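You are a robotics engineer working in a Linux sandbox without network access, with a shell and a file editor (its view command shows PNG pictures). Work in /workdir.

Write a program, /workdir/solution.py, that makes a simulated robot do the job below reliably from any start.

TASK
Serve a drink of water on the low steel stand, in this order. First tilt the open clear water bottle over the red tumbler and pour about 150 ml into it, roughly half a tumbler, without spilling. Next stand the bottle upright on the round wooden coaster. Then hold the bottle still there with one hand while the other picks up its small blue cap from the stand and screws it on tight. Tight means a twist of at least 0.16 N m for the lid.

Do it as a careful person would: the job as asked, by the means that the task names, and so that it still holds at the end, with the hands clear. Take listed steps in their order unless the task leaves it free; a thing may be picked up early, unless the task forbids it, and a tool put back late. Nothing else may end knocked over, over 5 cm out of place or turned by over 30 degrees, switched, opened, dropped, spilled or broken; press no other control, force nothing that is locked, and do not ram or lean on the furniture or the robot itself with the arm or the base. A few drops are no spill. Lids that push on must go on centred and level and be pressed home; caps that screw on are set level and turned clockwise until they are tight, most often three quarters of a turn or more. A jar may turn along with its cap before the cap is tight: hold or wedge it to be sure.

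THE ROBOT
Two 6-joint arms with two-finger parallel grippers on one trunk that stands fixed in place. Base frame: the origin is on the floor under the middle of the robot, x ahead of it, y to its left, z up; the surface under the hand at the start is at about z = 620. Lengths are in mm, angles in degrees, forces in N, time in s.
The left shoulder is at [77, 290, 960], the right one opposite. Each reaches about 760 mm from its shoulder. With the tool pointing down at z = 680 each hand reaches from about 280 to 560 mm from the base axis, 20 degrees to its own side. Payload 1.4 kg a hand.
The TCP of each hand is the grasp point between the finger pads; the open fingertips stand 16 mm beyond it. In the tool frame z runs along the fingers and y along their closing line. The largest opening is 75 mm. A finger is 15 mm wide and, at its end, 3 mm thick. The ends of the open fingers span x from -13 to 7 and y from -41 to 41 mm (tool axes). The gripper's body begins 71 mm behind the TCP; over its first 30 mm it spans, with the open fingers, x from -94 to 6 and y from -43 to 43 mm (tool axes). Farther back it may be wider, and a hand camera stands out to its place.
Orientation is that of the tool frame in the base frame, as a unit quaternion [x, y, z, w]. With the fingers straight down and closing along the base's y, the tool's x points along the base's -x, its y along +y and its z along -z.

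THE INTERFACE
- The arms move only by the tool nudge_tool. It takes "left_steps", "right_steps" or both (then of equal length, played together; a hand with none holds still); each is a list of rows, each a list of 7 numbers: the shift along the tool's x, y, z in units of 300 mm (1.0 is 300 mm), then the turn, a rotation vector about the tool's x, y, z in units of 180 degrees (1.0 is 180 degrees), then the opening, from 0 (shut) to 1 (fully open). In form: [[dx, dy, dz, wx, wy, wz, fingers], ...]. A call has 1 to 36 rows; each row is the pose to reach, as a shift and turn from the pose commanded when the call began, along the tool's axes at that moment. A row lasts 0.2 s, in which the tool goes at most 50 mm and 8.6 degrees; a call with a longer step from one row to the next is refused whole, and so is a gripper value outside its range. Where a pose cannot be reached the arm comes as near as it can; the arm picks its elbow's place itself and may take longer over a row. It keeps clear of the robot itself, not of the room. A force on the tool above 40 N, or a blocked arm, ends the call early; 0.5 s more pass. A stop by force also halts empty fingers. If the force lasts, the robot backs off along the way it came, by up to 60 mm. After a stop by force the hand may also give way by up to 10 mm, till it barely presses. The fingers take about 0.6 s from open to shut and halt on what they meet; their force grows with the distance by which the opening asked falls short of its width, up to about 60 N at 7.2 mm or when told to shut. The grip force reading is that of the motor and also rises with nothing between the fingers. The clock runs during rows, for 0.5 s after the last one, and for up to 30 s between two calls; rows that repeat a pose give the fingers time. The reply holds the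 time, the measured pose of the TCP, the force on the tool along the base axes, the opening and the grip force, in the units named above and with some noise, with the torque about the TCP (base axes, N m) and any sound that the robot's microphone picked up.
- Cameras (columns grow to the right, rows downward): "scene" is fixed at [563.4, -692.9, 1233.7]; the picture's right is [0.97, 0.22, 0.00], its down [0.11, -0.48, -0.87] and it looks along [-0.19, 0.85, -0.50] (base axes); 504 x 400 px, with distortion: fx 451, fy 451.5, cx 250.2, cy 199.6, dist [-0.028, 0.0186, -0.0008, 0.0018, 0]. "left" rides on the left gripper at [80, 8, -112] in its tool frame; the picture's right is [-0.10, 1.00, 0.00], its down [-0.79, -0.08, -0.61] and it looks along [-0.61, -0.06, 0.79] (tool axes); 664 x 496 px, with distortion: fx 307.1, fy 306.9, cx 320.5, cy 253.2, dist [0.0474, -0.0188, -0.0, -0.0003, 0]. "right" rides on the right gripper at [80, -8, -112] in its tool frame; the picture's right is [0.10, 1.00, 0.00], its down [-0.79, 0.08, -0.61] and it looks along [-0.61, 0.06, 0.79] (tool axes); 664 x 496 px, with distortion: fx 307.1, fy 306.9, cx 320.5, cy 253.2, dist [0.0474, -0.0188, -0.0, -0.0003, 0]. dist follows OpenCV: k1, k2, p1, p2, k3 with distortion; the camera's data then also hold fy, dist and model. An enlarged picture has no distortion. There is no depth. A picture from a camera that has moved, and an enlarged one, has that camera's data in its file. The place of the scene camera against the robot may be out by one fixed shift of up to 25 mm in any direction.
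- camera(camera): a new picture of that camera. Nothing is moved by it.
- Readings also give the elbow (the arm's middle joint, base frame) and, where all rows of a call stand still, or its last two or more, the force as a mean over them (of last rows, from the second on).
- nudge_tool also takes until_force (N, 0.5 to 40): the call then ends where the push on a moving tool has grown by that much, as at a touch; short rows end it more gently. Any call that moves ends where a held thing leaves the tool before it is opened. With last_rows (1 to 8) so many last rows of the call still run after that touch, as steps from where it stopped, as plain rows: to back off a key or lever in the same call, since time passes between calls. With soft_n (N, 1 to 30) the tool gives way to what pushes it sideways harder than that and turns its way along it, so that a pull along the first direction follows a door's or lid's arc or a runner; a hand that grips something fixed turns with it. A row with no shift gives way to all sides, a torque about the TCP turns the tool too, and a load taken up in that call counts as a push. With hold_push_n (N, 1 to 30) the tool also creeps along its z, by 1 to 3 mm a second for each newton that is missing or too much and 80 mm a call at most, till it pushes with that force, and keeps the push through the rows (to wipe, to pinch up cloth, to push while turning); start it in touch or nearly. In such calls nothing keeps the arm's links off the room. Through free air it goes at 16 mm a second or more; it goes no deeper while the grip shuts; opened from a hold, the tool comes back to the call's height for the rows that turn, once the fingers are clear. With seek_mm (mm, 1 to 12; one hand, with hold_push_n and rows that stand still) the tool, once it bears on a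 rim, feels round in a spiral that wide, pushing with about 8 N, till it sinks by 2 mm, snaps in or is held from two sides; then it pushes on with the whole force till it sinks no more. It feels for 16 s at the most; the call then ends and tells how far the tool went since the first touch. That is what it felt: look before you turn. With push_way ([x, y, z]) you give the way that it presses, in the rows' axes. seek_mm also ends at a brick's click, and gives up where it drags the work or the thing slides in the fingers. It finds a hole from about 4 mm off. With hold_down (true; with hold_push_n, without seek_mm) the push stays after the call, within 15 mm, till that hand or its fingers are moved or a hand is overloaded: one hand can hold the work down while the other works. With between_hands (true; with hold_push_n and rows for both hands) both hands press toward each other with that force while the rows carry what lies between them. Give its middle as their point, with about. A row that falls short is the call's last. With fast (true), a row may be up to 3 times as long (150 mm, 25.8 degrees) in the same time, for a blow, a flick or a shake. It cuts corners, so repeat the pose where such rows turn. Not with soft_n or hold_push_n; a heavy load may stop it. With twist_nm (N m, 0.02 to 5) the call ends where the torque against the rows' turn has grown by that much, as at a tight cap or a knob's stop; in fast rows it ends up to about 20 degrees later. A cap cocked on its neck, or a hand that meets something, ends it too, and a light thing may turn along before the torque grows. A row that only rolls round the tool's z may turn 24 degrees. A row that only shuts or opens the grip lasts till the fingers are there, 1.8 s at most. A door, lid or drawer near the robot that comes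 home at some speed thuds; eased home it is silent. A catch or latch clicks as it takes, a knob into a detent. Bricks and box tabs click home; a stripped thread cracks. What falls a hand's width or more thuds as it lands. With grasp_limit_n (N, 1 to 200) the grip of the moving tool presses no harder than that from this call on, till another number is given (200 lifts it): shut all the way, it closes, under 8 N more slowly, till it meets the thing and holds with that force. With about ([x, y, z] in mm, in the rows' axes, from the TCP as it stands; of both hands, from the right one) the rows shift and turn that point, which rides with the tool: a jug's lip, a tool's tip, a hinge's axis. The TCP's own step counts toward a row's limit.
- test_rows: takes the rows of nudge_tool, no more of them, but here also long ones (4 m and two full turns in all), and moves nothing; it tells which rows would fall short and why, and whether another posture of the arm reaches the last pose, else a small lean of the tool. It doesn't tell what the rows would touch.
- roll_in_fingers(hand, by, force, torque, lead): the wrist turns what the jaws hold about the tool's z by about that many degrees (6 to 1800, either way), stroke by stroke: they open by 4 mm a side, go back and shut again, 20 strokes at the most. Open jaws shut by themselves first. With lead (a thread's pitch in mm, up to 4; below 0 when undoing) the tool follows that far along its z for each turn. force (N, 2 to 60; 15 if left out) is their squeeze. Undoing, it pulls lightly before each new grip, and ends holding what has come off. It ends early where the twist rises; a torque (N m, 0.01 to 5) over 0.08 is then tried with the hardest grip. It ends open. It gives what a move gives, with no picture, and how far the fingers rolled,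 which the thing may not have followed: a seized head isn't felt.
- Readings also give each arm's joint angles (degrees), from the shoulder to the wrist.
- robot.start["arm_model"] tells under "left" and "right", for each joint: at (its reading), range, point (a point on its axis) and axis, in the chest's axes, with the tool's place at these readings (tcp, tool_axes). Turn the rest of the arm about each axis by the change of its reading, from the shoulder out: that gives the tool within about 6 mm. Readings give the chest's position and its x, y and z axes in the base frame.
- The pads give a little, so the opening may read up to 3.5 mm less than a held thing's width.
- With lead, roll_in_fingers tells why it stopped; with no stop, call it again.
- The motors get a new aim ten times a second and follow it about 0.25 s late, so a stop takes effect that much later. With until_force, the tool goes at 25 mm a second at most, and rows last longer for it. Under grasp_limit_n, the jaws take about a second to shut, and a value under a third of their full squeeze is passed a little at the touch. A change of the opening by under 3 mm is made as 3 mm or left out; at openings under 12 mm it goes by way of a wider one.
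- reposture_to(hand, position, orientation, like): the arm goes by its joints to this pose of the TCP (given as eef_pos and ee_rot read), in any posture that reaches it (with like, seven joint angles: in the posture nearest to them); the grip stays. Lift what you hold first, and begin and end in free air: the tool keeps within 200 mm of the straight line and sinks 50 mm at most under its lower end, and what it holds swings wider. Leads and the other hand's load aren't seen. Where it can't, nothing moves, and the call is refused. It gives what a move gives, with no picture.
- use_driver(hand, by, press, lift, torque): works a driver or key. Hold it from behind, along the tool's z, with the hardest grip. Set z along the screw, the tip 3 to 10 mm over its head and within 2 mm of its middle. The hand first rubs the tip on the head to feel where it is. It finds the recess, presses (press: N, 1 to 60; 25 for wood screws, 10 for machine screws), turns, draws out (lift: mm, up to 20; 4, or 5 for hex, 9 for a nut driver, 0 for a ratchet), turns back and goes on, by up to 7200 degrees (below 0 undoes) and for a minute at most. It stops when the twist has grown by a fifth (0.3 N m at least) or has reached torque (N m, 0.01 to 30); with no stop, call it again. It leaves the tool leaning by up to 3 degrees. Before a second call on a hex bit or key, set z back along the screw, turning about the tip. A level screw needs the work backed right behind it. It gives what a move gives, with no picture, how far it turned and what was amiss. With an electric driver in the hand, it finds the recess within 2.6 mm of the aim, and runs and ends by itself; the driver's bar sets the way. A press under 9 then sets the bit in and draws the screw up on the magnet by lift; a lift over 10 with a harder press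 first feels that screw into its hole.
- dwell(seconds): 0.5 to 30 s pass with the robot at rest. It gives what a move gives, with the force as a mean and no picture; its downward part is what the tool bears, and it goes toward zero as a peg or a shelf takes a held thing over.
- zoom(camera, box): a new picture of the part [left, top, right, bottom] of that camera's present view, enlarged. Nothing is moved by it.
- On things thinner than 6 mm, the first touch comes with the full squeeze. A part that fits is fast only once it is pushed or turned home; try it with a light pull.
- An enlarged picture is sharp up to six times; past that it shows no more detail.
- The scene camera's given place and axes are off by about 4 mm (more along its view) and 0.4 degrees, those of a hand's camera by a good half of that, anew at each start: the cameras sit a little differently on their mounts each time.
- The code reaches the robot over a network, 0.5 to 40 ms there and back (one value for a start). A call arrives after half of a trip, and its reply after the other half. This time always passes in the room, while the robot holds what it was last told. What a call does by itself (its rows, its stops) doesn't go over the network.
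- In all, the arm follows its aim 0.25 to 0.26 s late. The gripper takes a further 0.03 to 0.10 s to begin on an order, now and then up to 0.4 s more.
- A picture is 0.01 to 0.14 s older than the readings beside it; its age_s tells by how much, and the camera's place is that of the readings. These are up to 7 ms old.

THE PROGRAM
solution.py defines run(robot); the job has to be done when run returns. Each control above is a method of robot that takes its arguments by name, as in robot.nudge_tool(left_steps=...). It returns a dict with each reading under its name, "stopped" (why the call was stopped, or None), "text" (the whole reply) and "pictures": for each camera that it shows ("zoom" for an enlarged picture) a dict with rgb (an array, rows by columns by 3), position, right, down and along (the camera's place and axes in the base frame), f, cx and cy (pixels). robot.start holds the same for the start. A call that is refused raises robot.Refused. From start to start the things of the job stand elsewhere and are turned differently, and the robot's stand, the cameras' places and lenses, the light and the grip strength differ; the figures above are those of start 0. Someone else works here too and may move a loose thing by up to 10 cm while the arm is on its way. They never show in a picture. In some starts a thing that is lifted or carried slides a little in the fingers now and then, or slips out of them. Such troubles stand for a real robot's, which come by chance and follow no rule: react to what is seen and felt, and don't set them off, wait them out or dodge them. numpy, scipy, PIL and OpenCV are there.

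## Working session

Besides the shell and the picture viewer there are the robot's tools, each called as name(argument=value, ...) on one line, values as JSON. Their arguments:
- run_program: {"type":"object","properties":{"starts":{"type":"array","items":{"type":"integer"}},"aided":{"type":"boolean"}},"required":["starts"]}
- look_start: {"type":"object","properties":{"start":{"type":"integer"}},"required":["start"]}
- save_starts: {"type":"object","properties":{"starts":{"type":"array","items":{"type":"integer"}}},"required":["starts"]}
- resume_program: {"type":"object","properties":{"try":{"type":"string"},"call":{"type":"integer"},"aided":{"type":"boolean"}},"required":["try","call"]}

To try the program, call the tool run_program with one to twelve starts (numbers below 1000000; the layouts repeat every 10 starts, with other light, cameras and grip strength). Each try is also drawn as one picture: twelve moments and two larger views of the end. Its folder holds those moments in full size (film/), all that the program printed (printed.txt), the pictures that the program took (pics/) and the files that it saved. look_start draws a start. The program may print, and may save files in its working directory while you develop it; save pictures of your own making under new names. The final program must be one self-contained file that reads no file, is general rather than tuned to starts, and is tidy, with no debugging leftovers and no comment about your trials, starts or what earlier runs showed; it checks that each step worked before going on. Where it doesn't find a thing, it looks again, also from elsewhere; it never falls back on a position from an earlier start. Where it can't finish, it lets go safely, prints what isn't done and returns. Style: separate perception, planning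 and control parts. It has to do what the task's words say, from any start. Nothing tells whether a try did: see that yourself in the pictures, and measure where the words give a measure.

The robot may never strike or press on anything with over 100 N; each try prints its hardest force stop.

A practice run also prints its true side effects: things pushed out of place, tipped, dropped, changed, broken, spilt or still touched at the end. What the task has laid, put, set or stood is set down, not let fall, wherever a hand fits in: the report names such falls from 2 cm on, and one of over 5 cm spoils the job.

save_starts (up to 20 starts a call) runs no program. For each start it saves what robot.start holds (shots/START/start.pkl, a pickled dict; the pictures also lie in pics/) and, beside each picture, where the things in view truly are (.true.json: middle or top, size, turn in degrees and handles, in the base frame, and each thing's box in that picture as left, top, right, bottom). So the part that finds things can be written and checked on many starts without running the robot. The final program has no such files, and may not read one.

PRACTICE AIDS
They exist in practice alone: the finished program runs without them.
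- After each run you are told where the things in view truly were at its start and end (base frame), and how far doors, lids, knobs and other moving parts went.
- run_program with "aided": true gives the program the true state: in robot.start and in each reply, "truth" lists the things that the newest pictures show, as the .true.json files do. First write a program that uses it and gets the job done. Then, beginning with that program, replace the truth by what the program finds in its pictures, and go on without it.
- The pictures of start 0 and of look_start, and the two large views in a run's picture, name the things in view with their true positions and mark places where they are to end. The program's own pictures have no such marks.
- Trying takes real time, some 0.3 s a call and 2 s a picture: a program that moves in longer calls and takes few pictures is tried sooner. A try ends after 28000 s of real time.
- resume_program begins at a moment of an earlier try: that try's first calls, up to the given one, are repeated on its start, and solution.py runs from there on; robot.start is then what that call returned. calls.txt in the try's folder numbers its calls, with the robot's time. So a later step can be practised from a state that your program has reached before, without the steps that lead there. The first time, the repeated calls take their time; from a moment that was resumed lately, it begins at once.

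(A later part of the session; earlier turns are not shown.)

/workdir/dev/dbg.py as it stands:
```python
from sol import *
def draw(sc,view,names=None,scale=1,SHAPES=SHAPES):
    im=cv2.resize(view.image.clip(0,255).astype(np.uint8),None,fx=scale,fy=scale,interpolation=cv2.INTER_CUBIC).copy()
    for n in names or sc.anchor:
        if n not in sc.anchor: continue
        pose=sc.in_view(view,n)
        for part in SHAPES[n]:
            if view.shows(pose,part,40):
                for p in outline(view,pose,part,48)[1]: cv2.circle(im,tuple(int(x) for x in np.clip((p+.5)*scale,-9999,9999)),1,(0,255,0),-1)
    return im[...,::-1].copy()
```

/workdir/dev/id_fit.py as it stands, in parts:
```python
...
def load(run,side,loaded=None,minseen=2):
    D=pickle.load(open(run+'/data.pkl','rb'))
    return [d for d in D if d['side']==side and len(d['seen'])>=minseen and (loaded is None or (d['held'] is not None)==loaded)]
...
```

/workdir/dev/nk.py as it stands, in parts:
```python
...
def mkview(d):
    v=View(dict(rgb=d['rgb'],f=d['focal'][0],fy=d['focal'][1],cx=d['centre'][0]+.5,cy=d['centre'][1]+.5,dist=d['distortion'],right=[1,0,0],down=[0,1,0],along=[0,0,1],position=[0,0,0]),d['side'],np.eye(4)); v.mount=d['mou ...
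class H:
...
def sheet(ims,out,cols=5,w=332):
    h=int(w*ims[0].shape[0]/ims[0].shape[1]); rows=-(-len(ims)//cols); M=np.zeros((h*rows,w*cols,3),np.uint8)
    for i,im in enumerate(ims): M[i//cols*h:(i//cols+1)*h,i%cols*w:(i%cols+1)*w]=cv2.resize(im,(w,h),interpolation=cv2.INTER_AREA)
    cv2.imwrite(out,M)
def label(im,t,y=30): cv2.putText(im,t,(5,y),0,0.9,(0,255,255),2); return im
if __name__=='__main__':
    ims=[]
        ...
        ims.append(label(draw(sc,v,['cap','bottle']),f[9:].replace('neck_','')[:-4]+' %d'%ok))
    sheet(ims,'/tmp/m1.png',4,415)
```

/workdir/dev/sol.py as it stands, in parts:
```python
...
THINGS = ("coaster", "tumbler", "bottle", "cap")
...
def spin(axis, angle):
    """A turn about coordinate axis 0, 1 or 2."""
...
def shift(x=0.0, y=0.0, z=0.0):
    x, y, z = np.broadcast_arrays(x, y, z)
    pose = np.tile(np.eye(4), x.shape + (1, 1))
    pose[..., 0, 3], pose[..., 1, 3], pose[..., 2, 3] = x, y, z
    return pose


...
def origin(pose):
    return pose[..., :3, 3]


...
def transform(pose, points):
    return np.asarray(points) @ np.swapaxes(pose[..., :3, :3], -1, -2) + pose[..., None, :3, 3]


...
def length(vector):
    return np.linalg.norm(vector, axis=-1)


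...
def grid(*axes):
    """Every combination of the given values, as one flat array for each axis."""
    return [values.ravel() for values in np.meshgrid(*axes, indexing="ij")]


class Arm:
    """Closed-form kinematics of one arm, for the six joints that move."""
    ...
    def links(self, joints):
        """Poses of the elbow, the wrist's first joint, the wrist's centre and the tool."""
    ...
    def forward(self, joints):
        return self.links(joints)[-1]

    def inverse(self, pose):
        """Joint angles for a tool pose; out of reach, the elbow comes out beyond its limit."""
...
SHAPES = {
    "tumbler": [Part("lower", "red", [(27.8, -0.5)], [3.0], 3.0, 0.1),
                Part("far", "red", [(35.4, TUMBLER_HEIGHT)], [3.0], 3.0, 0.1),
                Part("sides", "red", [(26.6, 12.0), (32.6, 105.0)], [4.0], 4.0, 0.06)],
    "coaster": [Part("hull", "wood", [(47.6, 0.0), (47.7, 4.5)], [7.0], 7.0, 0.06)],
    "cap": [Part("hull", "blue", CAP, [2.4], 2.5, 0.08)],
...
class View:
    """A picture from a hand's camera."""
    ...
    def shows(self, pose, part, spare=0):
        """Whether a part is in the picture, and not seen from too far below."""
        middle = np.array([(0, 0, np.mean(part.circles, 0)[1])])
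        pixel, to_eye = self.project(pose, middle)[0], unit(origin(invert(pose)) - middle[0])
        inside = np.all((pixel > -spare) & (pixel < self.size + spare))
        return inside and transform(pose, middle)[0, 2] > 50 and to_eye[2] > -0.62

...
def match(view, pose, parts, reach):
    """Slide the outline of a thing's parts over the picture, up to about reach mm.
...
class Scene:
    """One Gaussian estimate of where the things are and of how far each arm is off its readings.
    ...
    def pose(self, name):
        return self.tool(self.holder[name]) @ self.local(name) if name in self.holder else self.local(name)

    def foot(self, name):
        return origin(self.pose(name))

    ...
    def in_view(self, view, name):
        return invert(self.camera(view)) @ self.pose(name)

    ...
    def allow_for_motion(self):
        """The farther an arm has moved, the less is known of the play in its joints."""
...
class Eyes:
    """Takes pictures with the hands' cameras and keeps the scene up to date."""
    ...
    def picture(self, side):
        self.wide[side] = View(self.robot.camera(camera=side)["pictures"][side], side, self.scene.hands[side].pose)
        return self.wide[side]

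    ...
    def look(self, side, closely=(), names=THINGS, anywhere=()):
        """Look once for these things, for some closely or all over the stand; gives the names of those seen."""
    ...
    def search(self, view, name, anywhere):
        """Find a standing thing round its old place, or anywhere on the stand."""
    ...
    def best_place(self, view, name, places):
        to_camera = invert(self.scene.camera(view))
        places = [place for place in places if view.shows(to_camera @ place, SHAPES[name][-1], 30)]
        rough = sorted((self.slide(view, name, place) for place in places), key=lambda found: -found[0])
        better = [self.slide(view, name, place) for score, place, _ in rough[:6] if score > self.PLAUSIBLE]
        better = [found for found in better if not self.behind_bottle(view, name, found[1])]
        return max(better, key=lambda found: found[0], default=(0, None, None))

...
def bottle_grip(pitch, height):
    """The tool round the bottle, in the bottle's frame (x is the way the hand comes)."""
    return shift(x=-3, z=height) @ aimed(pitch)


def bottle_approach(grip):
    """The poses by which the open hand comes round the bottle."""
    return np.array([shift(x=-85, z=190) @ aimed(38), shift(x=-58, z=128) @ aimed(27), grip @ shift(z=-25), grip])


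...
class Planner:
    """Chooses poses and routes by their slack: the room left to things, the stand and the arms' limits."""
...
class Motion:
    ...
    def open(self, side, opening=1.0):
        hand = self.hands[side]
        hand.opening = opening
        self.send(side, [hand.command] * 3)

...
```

run_program(starts=[0])

```text
start 0: the program ran to its end; ended at 18 s after 701 calls; force stops 0; side effects: none; picture: runs/036_start0/film.png
truly, at the start (base frame, mm): water bottle middle [407.0, 92.0, 726.0], turned -17.0 degrees; tumbler middle [622.0, 100.0, 678.0], turned -149.0 degrees; coaster middle [440.0, -56.0, 622.0], turned -19.0 degrees; lid middle [500.0, -220.0, 626.0], turned 0.0 degrees
truly, at the end (base frame, mm): water bottle middle [407.0, 92.0, 726.0], turned -17.0 degrees; tumbler middle [622.0, 100.0, 678.0], turned -149.0 degrees; coaster middle [440.0, -56.0, 622.0], turned -19.0 degrees
['stopped', 'text', 'every row is in reach', 'pictures']
```

```bash
cd /workdir; python3 - <<'E'
import pickle,collections,re
o=pickle.load(open('runs/036_start0/sc.pkl','rb'))
c=collections.Counter(re.sub(r'[\d.]+','#',t)[:150] for p,t in o)
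for k,v in c.most_common(8): print(v,k)
print([t for p,t in o if 'body' in t][:3])
E
```

```text
671 every row is in reach
10 left hand would fall short: row # (row #: the arm would meet the robot's body; short by # mm and # degrees; no clear posture reaches the last pose fro
7 left hand would fall short: row #, # (row #: the arm would meet the robot's body; short by # mm and # degrees; no clear posture reaches the last pose 
5 left hand would fall short: row # (row #: joint # at its end (# is at the shoulder); short by # mm and # degrees; another posture of the arm reaches t
3 left hand would fall short: row #, #, #, # (row #: the arm would meet the robot's body; short by # mm and # degrees; no clear posture reaches the last
2 left hand would fall short: row #, #, # (row #: the arm would meet the robot's body; short by # mm and # degrees; no clear posture reaches the last po
2 left hand would fall short: row #, #, #, #, # (row #: the arm would meet the robot's body; short by # mm and # degrees; no clear posture reaches the l
["left hand would fall short: row 24 (row 24: the arm would meet the robot's body; short by 11.0 mm and 4.0 degrees; no clear posture reaches the last pose from here; it does with the tool turned by [-2.0, 14.0, 4.0] degrees about the base axes)", "left hand would fall short: row 21, 22, 23, 24 (row 21: the arm would meet the robot's body; short by 8.0 mm and 5.0 degrees; no clear posture reaches the last pose from here)", "left hand would fall short: row 23, 24 (row 23: the arm would meet the robot's body; short by 3.0 mm and 3.0 degrees; no clear posture reaches the last pose from here; it does with the tool turned by [8.0, 4.0, 12.0] degrees about the base axes)"]
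```

```bash
cd /workdir/dev; cat > sc_an.py <<'E'
from nk import *
import re
o=pickle.load(open('../runs/036_start0/sc.pkl','rb')); arm=Arm('left')
ok=[];bad=[]
for p,t in o:
    if 'every' in t: ok+=list(p)
    elif 'body' in t:
        r=int(re.search(r'\(row (\d+)',t).group(1)); ok+=list(p[:r-1]); bad.append(p[r-1])
    else: print(p[-1],t[:110])
bad.append(np.array([37.3,48.4,154.3,-68.7,148.2,45.4]))
ok=np.array(ok);bad=np.array(bad)
for q in bad:
    e,w,c,T=map(origin,arm.links(q)); print(q,'wrist',w,'centre',c,'tool',T)
pickle.dump((ok,bad),open('/tmp/sc.pkl','wb'))
E
python3 sc_an.py
```

```text
[  65.7   39.2  104.8   65.3  150.3 -101.7] left hand would fall short: row 24 (row 24: joint 4 at its end (1 is at the shoulder); short by 11.0 mm and 32
[ 45.   41.4 121.2  82.2 172.7 -84.7] left hand would fall short: row 24 (row 24: joint 4 at its end (1 is at the shoulder); short by 11.0 mm and 34
[  54.1    4.5  142.7   82.5  164.9 -114.5] left hand would fall short: row 22 (row 22: joint 4 at its end (1 is at the shoulder); short by 4.0 mm and 340
[-29.1  19.4 141.4  74.7  16.  108.5] left hand would fall short: row 24 (row 24: joint 4 at its end (1 is at the shoulder); short by 10.0 mm and 32
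[  63.7   95.4   51.8   69.2  170.4 -111.8] left hand would fall short: row 22 (row 22: joint 4 at its end (1 is at the shoulder); short by 21.0 mm and 34
[ 55.6  55.9 136.  -54.8 152.2 -63.7] wrist [199.4  96.1 856.1] centre [227.9  54.4 802. ] tool [372.9 135.6 757.5]
[ 67.6  64.3  99.9  46.2 156.6 -74.5] wrist [205.5 -53.5 855.1] centre [191.2 -18.9 791.3] tool [338.9  67.7 774. ]
[  53.3   45.   145.3  -27.7  140.4 -103. ] wrist [192.7 122.1 895.1] centre [205.9 104.3 824.5] tool [349.2 172.2 757.7]
[ 71.3  35.3 133.3 -21.4 141.6 -61.9] wrist [149.9  35.  947.1] centre [162.7  -2.9 884.8] tool [316.   25.9 812.2]
[ 52.   50.6 146.2 -61.4 150.5 -55.1] wrist [189.8 133.8 875.8] centre [221.8  92.8 823.2] tool [360.7 178.9 769.5]
[-12.1  53.9 163.5 -84.9  73.6  34.6] wrist [189.2 327.8 884.4] centre [242.6 339.3 834.4] tool [343.5 288.4 704.8]
[ 62.4  39.1 140.7 -30.2 148.5  26.4] wrist [174.5  80.8 920.2] centre [191.8  47.6 856.4] tool [317.1  92.1 747.2]
[ 67.4  78.7  97.6 -41.5 165.5  86.8] wrist [196.4 -27.5 771.4] centre [216.6 -76.1 719.3] tool [377.4 -72.  658.4]
[ 43.2  67.4 140.5 -51.6 171.  -64.1] wrist [207.4 161.8 816.9] centre [229.1 141.4 749.2] tool [329.1 281.3 753.3]
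[ 68.3  53.9 115.6 -67.1 154.6 -23.5] wrist [184.5 -13.2 885.8] centre [211.2 -80.4 869.9] tool [374.6 -64.4 818.6]
[ 72.1  62.9  84.3  39.9 158.3 -32.4] wrist [ 194.8 -116.9  906.8] centre [ 191.9 -108.1  833.3] tool [334.4 -18.1 798.6]
[ 62.3  60.3 121.9 -52.1 152.7 -67.2] wrist [199.4  34.6 843.5] centre [225.7 -15.4 795.7] tool [382.2  44.4 756.7]
[ 54.5  40.1 152.2 -41.9 150.   79.3] wrist [174.3 140.  909.7] centre [195.6 110.2 845.4] tool [325.7 138.6 736.6]
[ 51.6  43.9 151.7 -42.9 147.6  79.1] wrist [181.  147.2 898. ] centre [202.1 120.7 832.2] tool [325.1 154.2 716.7]
[ 62.8  33.8 150.2 -45.2 135.2 -19.3] wrist [156.  113.4 930.9] centre [178.3  70.  875.3] tool [310.3  93.9 767.6]
[ 53.8  56.2 129.1  38.  167.9 -54.6] wrist [223.2  77.  857.4] centre [193.2 118.  803.6] tool [319.7 233.3 821.2]
[ 61.8  58.9 121.9 -21.9 158.8 103. ] wrist [203.1  33.5 850.5] centre [215.6  10.1 781.5] tool [360.   36.3 691.7]
[ 58.5  66.6 125.5 -83.4 121.8 -82.4] wrist [200.7  70.  812.8] centre [237.3  10.2 789.1] tool [401.2 -18.9 745.7]
[ 61.5  63.5 119.9 -41.4 158.7 -53.6] wrist [203.7  34.8 829.5] centre [225.5  -5.3 771.3] tool [371.2  77.9 733.6]
[ 54.7  33.7 155.8 -38.4 159.6  53.1] wrist [167.1 149.  928. ] centre [187.8 119.8 863.2] tool [317.  185.8 770.8]
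[ 64.9  58.  116.7 -57.7 121.2 -60. ] wrist [198.5   4.4 861.8] centre [226.5 -55.4 828.3] tool [376.2 -94.8 753.3]
[ 51.1  52.1 141.2 -70.2 174.1 114.1] wrist [204.6 120.9 869.9] centre [243.5  72.7 829.4] tool [405.1 129.3 813.3]
[ 55.8  61.6 132.5 -69.3 109.3 -47.5] wrist [200.9  92.7 833.3] centre [235.   42.4 791.1] tool [363.8   5.3 683.3]
[-13.1  59.2 159.6 -82.2  50.6  81. ] wrist [196.4 331.8 866.7] centre [245.9 343.3 812.9] tool [340.2 222.5 734.8]
[ 37.3  48.4 154.3 -68.7 148.2  45.4] wrist [201.8 192.  886.1] centre [244.1 159.7 834.7] tool [368.1 222.2 733.1]
```

```bash
cd /workdir/dev; cat > sc_an2.py <<'E'
from nk import *
ok,bad=pickle.load(open('/tmp/sc.pkl','rb')); arm=Arm('left')
def feats(q):
    e,w,c,T=arm.links(q)
    G=transform(T,Planner.GRIPPER[:,:3]); R=Planner.GRIPPER[:,3]
    sh=np.broadcast_to(arm.base,origin(e).shape)
    def seg(P,a,b):
        d=(b-a)[...,None,:]; t=np.clip(((P-a[...,None,:])*d).sum(-1)/(d*d).sum(-1),0,1); return length(P-a[...,None,:]-t[...,None]*d)
    return np.stack([np.minimum(length(origin(w)[...,:2]),length(origin(c)[...,:2])),(seg(G,sh,origin(e))-R).min(-1),(seg(G,origin(e),origin(w))-R).min(-1),(length(G[...,:2])-R).min(-1),q[...,2]-q[...,3]],-1)
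fb=feats(bad); fo=feats(ok)
for q,f in zip(bad,fb):
    if f[0]>225: print(q,f)
print(np.percentile(fo,[0,0.1,1,5],axis=0)); print(np.sort(fo[:,4])[-20:])
for az in (-60,-45,-30,0,15,30,37.5,45,60):
    q=arm.inverse(shift(393,237,620)@spin(2,az)@bottle_approach(bottle_grip(20,107))); print(az,q[2],feats(q[2]),q[3],feats(q[3]))
E
python3 sc_an2.py
```

```text
[  53.3   45.   145.3  -27.7  140.4 -103. ] [228.1 229.7  49.3 207.8 173. ]
[ 52.   50.6 146.2 -61.4 150.5 -55.1] [232.2 213.6  47.2 219.6 207.5]
[-12.1  53.9 163.5 -84.9  73.6  34.6] [378.5 187.3  53.8 307.  248.4]
[ 43.2  67.4 140.5 -51.6 171.  -64.1] [263.  172.   42.2 249.  192.2]
[ 51.6  43.9 151.7 -42.9 147.6  79.1] [233.4 222.4  47.9 201.8 194.6]
[ 53.8  56.2 129.1  38.  167.9 -54.6] [226.4 153.6  43.  206.1  91.1]
[ 51.1  52.1 141.2 -70.2 174.1 114.1] [237.6 230.5  41.4 233.7 211.4]
[-13.1  59.2 159.6 -82.2  50.6  81. ] [385.5 197.1  51.2 294.9 241.8]
[ 37.3  48.4 154.3 -68.7 148.2  45.4] [278.5 215.7  47.7 270.9 223. ]
[[142.3 108.4  39.6 130.9 -41.1]
 [176.  120.1  41.5 163.9 -33.9]
 [232.2 138.   43.5 205.8 -14.7]
 [293.1 156.1  46.6 241.7   6.7]]
[236.4 236.4 237.  237.6 238.  238.4 239.3 240.  240.6 242.1 242.4 242.8 243.8 244.  247.6 248.  250.1 250.7 252.3 252.9]
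-60 [-18.3  44.1 144.5 -37.8  23.1 -58.7] [461.7 241.8  45.8 421.6 182.3] [-13.3  48.3 144.3 -50.8  25.8 -48.8] [447.  244.9  46.4 417.8 195.1]
-45 [-14.5  52.8 156.8 -83.9  35.9 -30.2] [403.4 203.3  48.6 400.5 240.8] [ -9.6  56.  153.2 -87.1  40.  -25.7] [400.6 211.6  49.4 400.9 240.3]
-30 [  -6.3   63.6  162.5 -111.8   56.2  -14.1] [361.8 167.8  51.2 371.7 274.3] [  -2.5   63.2  157.7 -107.6   59.7  -12.3] [365.8 184.7  52.3 376.4 265.4]
0 [  20.9   68.2  164.1 -121.1  109.6    7.4] [307.1 153.9  49.5 301.7 285.1] [  18.5   66.1  159.1 -114.2  107.3    6.5] [317.2 174.9  52.2 318.8 273.2]
15 [  31.9   59.2  160.6 -101.7  133.3   20.1] [287.8 181.7  50.6 279.3 262.3] [  27.4   60.4  156.2 -100.3  129.3   17.3] [301.5 194.9  51.2 301.  256.5]
30 [ 38.   48.3 152.7 -66.8 150.6  40.3] [277.4 220.4  47.2 270.6 219.5] [ 33.   52.5 150.2 -74.  146.8  33.9] [294.6 225.6  48.  294.1 224.1]
37.5 [ 39.5  44.4 145.8 -41.8 156.3  56.1] [280.  239.3  45.9 272.  187.6] [ 34.6  48.8 145.2 -54.1 153.4  46.6] [297.2 242.5  46.6 295.1 199.3]
45 [ 40.3  43.8 135.8 -12.4 159.5  76.4] [292.  253.7  45.2 277.2 148.1] [ 35.5  46.6 137.7 -28.6 158.   64. ] [306.9 257.3  45.5 299.2 166.3]
60 [ 39.9  52.9 111.   41.4 157.8 117. ] [322.5 249.2  45.6 297.8  69.6] [ 35.8  52.1 115.1  28.2 159.2 106.4] [339.9 259.9  45.2 315.7  86.8]
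```

```bash
cd /workdir/dev; cat dbg.py; cat > rp.py <<'E'
from nk import *
class Hd:
    def __init__(s,side,j): s.arm=Arm(side); s.joints=j; s.pose=s.arm.forward(j); s.width=75
def scene_of(d):
    sc=Scene({k:Hd(k,j) for k,j in d['joints'].items()})
    sc.mean,sc.cov,sc.anchor,sc.holder,sc.last_joints=d['mean'].copy(),d['cov'].copy(),dict(d['anchor']),dict(d['holder']),dict(d['last']); return sc
class Rob:
    """replays the wide picture; zooms come from the saved ones when they match, else from the wide one"""
    def __init__(s,d): s.p=[dict(p,rgb=cv2.imdecode(p['rgb'],1)) for p in d['pics']]; s.used=[]
    def camera(s,camera): s.used.append(s.p[0]); return dict(pictures={camera:s.p[0]})
    def zoom(s,camera,box):
        w=s.p[0]; c=np.array([(box[0]+box[2])/2-w['cx'],(box[1]+box[3])/2-w['cy']])/w['f']; f=w['f']*664/(box[2]-box[0])
        best=None
        for p in s.p[1:]:
            c2=np.array([332-p['cx'],248-p['cy']])/p['f']
            e=length(c-c2)*p['f']/200+abs(np.log(f/p['f']))*2
            if e<0.8 and (best is None or e<best[0]): best=(e,p)
        if best: p=best[1]
        else:
            K=np.array([[w['f'],0,w['cx']-.5],[0,w.get('fy',w['f']),w['cy']-.5],[0,0,1]]); cx,cy=332-c[0]*f,248-c[1]*f
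            mx,my=cv2.initUndistortRectifyMap(K,np.array(w['dist']),None,np.array([[f,0,cx-.5],[0,f,cy-.5],[0,0,1]]),(664,496),cv2.CV_32FC1)
            p={k:w[k] for k in('position','right','down','along')}; p.update(rgb=cv2.remap(w['rgb'],mx,my,cv2.INTER_CUBIC),f=f,cx=cx,cy=cy)
        s.used.append(p); return dict(pictures=dict(zoom=p))
_H={'bottle':106.5,'tumbler':57.5,'coaster':2.2,'cap':6.3}
def replay(f):
    d=pickle.load(open(f,'rb')); sc=scene_of(d); rob=Rob(d); ey=Eyes(rob,sc); seen=ey.look(d['side'],*d['a'],**d['k'])
    err={n:transform(sc.pose(n),[(0,0,_H[n])])[0]-d['truth'][n]['centre'] for n in seen if n in d['truth']}
    return d,sc,rob,seen,err
if __name__=='__main__':
    ims=[]
    for f in sys.argv[1:]:
        d,sc,rob,seen,err=replay(f); print(f,err,{n:np.sqrt(np.diag(sc.cov)[sc.slot[n]]) for n in seen})
        for p in rob.used: ims.append(label(draw(sc,View(p,d['side'],sc.hands[d['side']].pose),seen),f.split('/')[-1][:-4]))
    sheet(ims,'/tmp/m1.png',min(3,len(ims)),600)
E
python3 rp.py ../runs/035_start14/look_{012,039,044,049}.pkl
```

```text
from sol import *
def draw(sc,view,names=None,scale=1,SHAPES=SHAPES):
    im=cv2.resize(view.image.clip(0,255).astype(np.uint8),None,fx=scale,fy=scale,interpolation=cv2.INTER_CUBIC).copy()
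    for n in names or sc.anchor:
        if n not in sc.anchor: continue
        pose=sc.in_view(view,n)
        for part in SHAPES[n]:
            if view.shows(pose,part,40):
                for p in outline(view,pose,part,48)[1]: cv2.circle(im,tuple(int(x) for x in np.clip((p+.5)*scale,-9999,9999)),1,(0,255,0),-1)
    return im[...,::-1].copy()
../runs/035_start14/look_012.pkl {'bottle': array([-4.1,  5.4,  0.6])} {'bottle': array([5.4, 5.3, 0.2, 0.1, 0.1])}
../runs/035_start14/look_039.pkl {'bottle': array([38. , -0.1,  0.5])} {'bottle': array([4.8, 5.3, 0.2, 0.1, 0.1])}
../runs/035_start14/look_044.pkl {'bottle': array([37.3,  0.7,  0.5])} {'bottle': array([5. , 5.2, 0.2, 0.1, 0.1])}
../runs/035_start14/look_049.pkl {'bottle': array([-3.4,  1.3,  0.5])} {'bottle': array([4.8, 4.8, 0.2, 0.1, 0.1])}
```

View /tmp/m1.png

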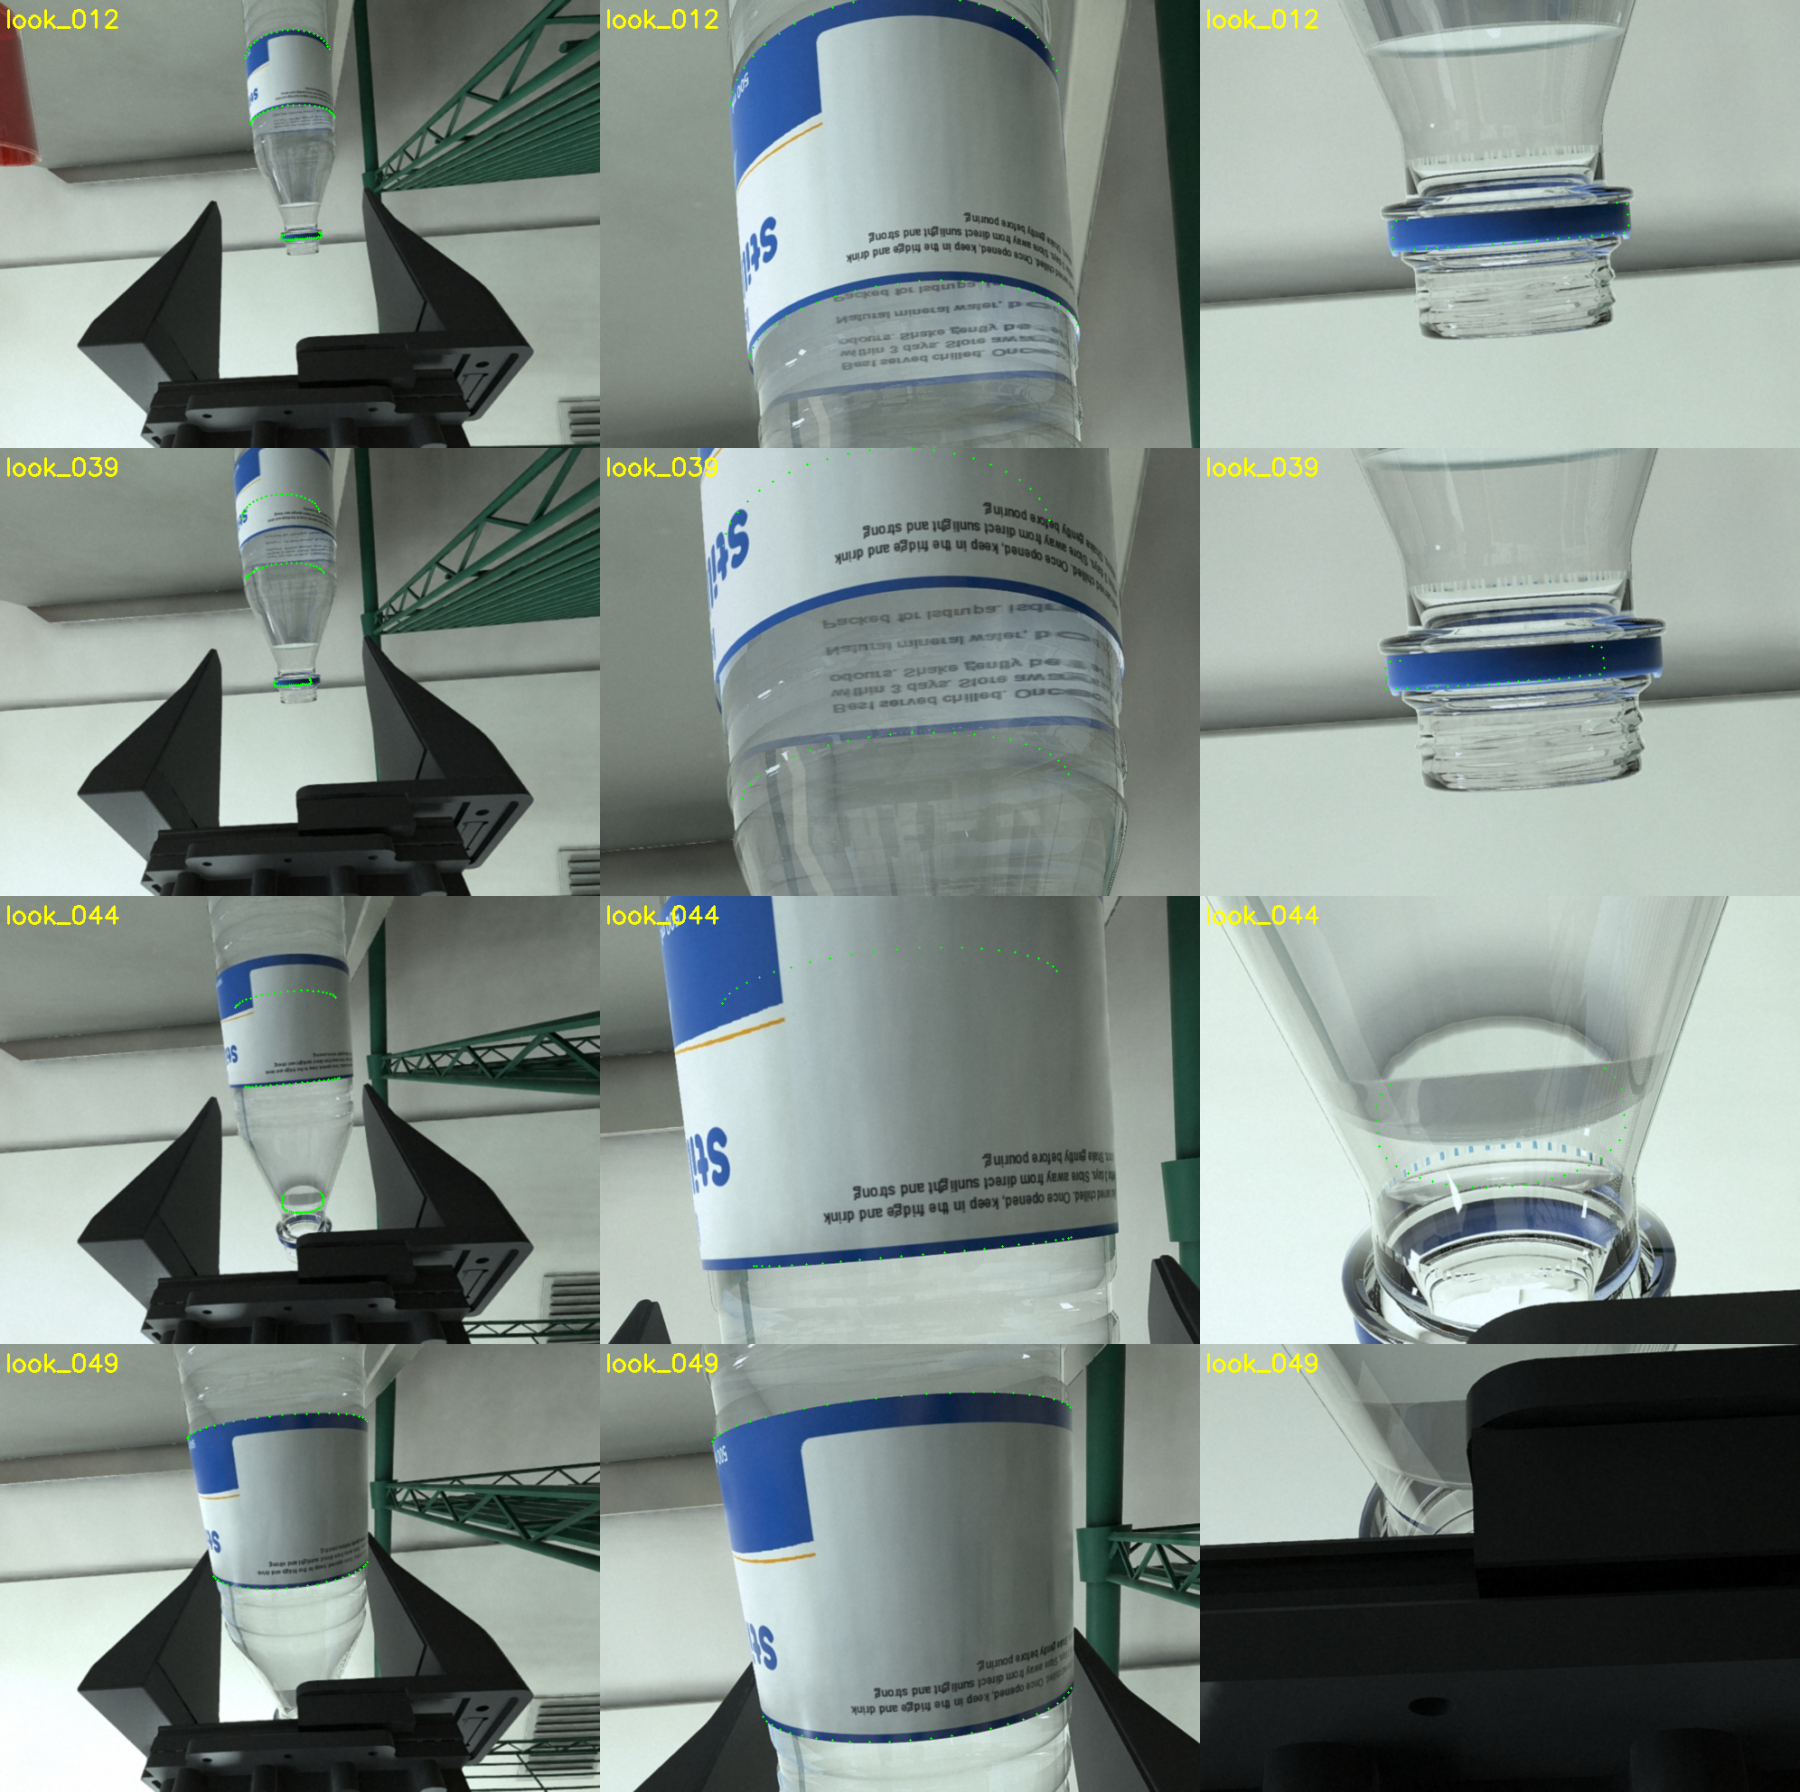

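```bash
cd /workdir/dev; cat > rp2.py <<'E'
from rp import *
import sol
rec=[]
_r=Eyes.refine
def refine(s,views,name,*a,**k):
    r=_r(s,views,name,*a,**k); rec.append((name,len(views),r)); return r
Eyes.refine=refine
out=[]
for f in sorted(glob.glob(sys.argv[1])):
    rec.clear(); d,sc,rob,seen,err=replay(f)
    for n in seen:
        if n in err: out.append((f[8:],n,n in sc.holder,d['side'],[r for r in rec if r[0]==n],length(err[n])))
pickle.dump(out,open('/tmp/rp2.pkl','wb'))
for n in THINGS:
    for held in (False,True):
        for close_ in (False,True):
            s=[o[4][-1][2] for o in out if o[1]==n and o[2]==held and (o[4][-1][1]>1)==close_]
            if s: print(n,'held' if held else '','close' if close_ else '',len(s),np.round(np.percentile(s,[0,10,25,50,90])*100))
for o in out:
    if o[5]>12: print(o[0],o[1],o[2],o[3],[(r[1],round(r[2],2)) for r in o[4]],round(o[5]))
E
time python3 rp2.py '../runs/035_*/look*.pkl'
```

```text
coaster   34 [27. 35. 46. 61. 87.]
coaster  close 18 [38. 41. 46. 58. 73.]
tumbler   62 [15. 22. 31. 38. 62.]
tumbler  close 49 [20. 45. 49. 53. 59.]
bottle   25 [21. 32. 45. 59. 88.]
bottle  close 43 [31. 49. 60. 79. 86.]
bottle held  83 [26. 69. 73. 77. 83.]
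bottle held close 35 [22. 28. 34. 40. 56.]
cap   28 [42. 59. 64. 72. 82.]
cap  close 12 [65. 66. 67. 72. 78.]
035_start14/look_003.pkl tumbler False right [(1, np.float64(0.54))] 16
035_start14/look_003.pkl cap False right [(1, np.float64(0.71))] 14
035_start14/look_039.pkl bottle False left [(3, np.float64(0.42))] 38
035_start14/look_044.pkl bottle False left [(3, np.float64(0.31))] 37
035_start3/look_003.pkl bottle False right [(1, np.float64(0.47))] 13
035_start3/look_003.pkl tumbler False right [(1, np.float64(0.67))] 21
035_start3/look_003.pkl cap False right [(1, np.float64(0.69))] 14
035_start3/look_005.pkl tumbler False left [(1, np.float64(0.46))] 14
035_start3/look_005.pkl cap False left [(1, np.float64(0.73))] 12
035_start8/look_003.pkl bottle False right [(1, np.float64(0.65))] 28
035_start8/look_003.pkl tumbler False right [(1, np.float64(0.61))] 20
035_start8/look_003.pkl coaster False right [(1, np.float64(0.75))] 12
real	0m33.036s
user	0m32.260s
sys	0m2.983s
```

```bash
cd /workdir/dev; cat > rp3.py <<'E'
from rp import *
import time
for f in sorted(glob.glob(sys.argv[1])):
    d=pickle.load(open(f,'rb')); sc=scene_of(d); rob=Rob(d); ey=Eyes(rob,sc); sc.allow_for_motion(); view=ey.picture(d['side'])
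    for name in d['k'].get('closely',()):
        if name in sc.holder or name not in sc.anchor: continue
        pose=sc.in_view(view,name); parts=[p for p in SHAPES[name] if view.shows(pose,p)]
        s0=match(view,pose,parts,40)[0] if parts else 0
        s0b=match(view,pose,SHAPES[name],40)[0]
        places=shift(*grid(np.arange(330,850,55),np.arange(-350,450,55),[sc.foot(name)[2]])); places=places[length(origin(places)-sc.foot(name))<150]
        t=time.time(); s1,place,_=ey.best_place(view,name,places); t=time.time()-t
        tr=np.array(d['truth'][name]['centre'])
        e0=length((sc.foot(name)-tr)[:2]); e1=length((origin(place)-tr)[:2]) if place is not None else -1
        if e0>12 or (e1>12 and s1>0.4) or s0<0.4: print(f[8:],name,'confirm %.2f(%d parts) %.2f err %.0f | search %.2f err %.0f  %.2fs'%(s0,len(parts),s0b,e0,s1,e1,t))
E
time python3 rp3.py '../runs/035_*/look*.pkl'
```

```text
035_start12/look_021.pkl bottle confirm 0.60(3 parts) 0.60 err 1 | search 0.74 err 273  0.07s
035_start12/look_110.pkl tumbler confirm 0.93(3 parts) 0.93 err 5 | search 0.96 err 13  0.05s
035_start12/look_128.pkl coaster confirm 1.00(1 parts) 1.00 err 2 | search 1.00 err 16  0.04s
035_start12/look_148.pkl bottle confirm 0.47(3 parts) 0.47 err 2 | search 0.51 err 45  0.07s
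035_start14/look_039.pkl bottle confirm 0.43(3 parts) 0.43 err 27 | search 0.76 err 5  0.07s
035_start14/look_044.pkl bottle confirm 0.47(3 parts) 0.47 err 38 | search 0.75 err 4  0.08s
035_start14/look_049.pkl bottle confirm 0.39(3 parts) 0.39 err 37 | search 0.62 err 6  0.07s
035_start14/look_077.pkl tumbler confirm 0.93(3 parts) 0.93 err 3 | search 0.97 err 12  0.06s
035_start14/look_236.pkl bottle confirm 0.95(1 parts) 0.32 err 4 | search 0.45 err 132  0.03s
035_start16/look_131.pkl coaster confirm 1.00(1 parts) 1.00 err 2 | search 1.00 err 12  0.04s
035_start16/look_144.pkl coaster confirm 0.97(1 parts) 0.97 err 5 | search 0.95 err 12  0.04s
035_start16/look_183.pkl bottle confirm 0.95(1 parts) 0.32 err 5 | search 0.50 err 248  0.03s
035_start19/look_032.pkl tumbler confirm 0.32(3 parts) 0.32 err 7 | search 0.34 err 5  0.04s
035_start19/look_038.pkl tumbler confirm 0.65(3 parts) 0.65 err 6 | search 0.69 err 14  0.05s
035_start19/look_044.pkl tumbler confirm 0.77(3 parts) 0.77 err 2 | search 0.77 err 13  0.05s
035_start19/look_131.pkl coaster confirm 1.00(1 parts) 1.00 err 3 | search 1.00 err 19  0.04s
035_start19/look_166.pkl bottle confirm 0.97(1 parts) 0.32 err 3 | search 0.45 err 130  0.03s
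035_start3/look_034.pkl tumbler confirm 0.95(3 parts) 0.95 err 9 | search 0.97 err 22  0.05s
035_start3/look_046.pkl tumbler confirm 0.95(3 parts) 0.95 err 5 | search 0.97 err 13  0.05s
035_start3/look_073.pkl tumbler confirm 0.96(3 parts) 0.96 err 5 | search 0.97 err 12  0.05s
035_start3/look_145.pkl coaster confirm 0.96(1 parts) 0.96 err 2 | search 1.00 err 14  0.04s
035_start3/look_196.pkl bottle confirm 0.95(1 parts) 0.32 err 4 | search 0.49 err 140  0.03s
035_start5/look_010.pkl bottle confirm 0.89(3 parts) 0.89 err 7 | search 0.90 err 18  0.06s
035_start5/look_032.pkl tumbler confirm 0.94(3 parts) 0.94 err 8 | search 0.97 err 14  0.05s
035_start8/look_023.pkl bottle confirm 0.64(3 parts) 0.64 err 6 | search 0.87 err 294  0.07s
035_start8/look_041.pkl bottle confirm 0.64(3 parts) 0.64 err 6 | search 0.80 err 312  0.08s
035_start8/look_150.pkl coaster confirm 1.00(1 parts) 1.00 err 2 | search 1.00 err 16  0.04s
real	0m13.421s
user	0m13.115s
sys	0m0.326s
```

```bash
cd /workdir; grep -A14 "pick up the cap" runs/035_start16/log.txt | cut -c1-170 | head -40; grep -h "^ *[0-9]* plan" runs/035_*/log.txt | cut -c7- | sort | uniq -c | sort -k2 | cut -c1-100
```

```text
  140 plan pick up the cap [22 5] top2,jt13
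  142 MOVED bottle [ 1.  1. -1.] tilt 0
  144   look#166 r tum[-1  3  0] cap[2 4 0] miss:coa,bot [-3.6  0.5 -0.9] [-0. -0.] 
  148   look#171 r cap[2 4 0] miss:coa,tum,bot [-3.6  0.6 -0.9] [ 0.1 -0.1] 
  155 MOVED cap [ 2. -3.  1.] tilt 0
  155 shut right 30.70
  156 plan screw the cap on [30] arm17
  163   look#183 r bot[-2  4  0] miss: [-3.7  0.6 -0.8] [0.1 0. ] 
  163    at neck#184 bot[-2  4  0] cap[-2  4 -2]0/0
  166    at neck#188 bot[-1  3  0] cap[-2  3 -2]1/1
  182    at neck#193 bot[-2 -1 -1] cap[-1  1 -3]0/0
  182 neck [-3.3 -0.3 -5.2] 0.33
  188 stroke [0.12 0.13 0.13 0.10 0.13] [-2.8  1.9 -0.5]
  188    at neck#199 bot[-2  4  0] cap[-2  4 -2]0/0
  188 neck [-0.  -0.3 -5.4] 0.25
      1 plan grasp the bottle [14] 
      1 plan grasp the bottle [15] 
      1 plan grasp the bottle [16] 
      4 plan grasp the bottle [20] 
      1 plan grasp the bottle [24] rim15
      1 plan grasp the bottle [25] rim15
      1 plan grasp the bottle [28] 
      2 plan pick up the cap [22 0] 
      1 plan pick up the cap [22 5] top2,jt13
      1 plan pick up the cap [24 0] 
      1 plan pick up the cap [24 2] 
      1 plan pick up the cap [28 0] 
      1 plan pour [167] tum12
      1 plan pour [169] tum9,jt11
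      1 plan pour [223] tum12
      2 plan pour [224] tum12
      1 plan pour [299] tum12
      1 plan pour [479] tum12
      1 plan screw the cap on [30] arm15
      1 plan screw the cap on [30] arm17
      1 plan screw the cap on [32] arm18
      1 plan screw the cap on [35] 
      2 plan screw the cap on [36] 
      1 plan set the bottle down [11 0] 
      2 plan set the bottle down [12 0] 
      1 plan set the bottle down [8 0] 
      1 plan set the bottle down [9 0] 
      1 plan set the bottle down [9 0] tum8
      1 plan watch the coaster [109] 
      2 plan watch the coaster [133] 
      1 plan watch the coaster [169] 
      2 plan watch the coaster [73] 
      1 plan watch the tumbler [106] arm7
      3 plan watch the tumbler [114] 
      1 plan watch the tumbler [162] 
      2 plan watch the tumbler [78] 
```

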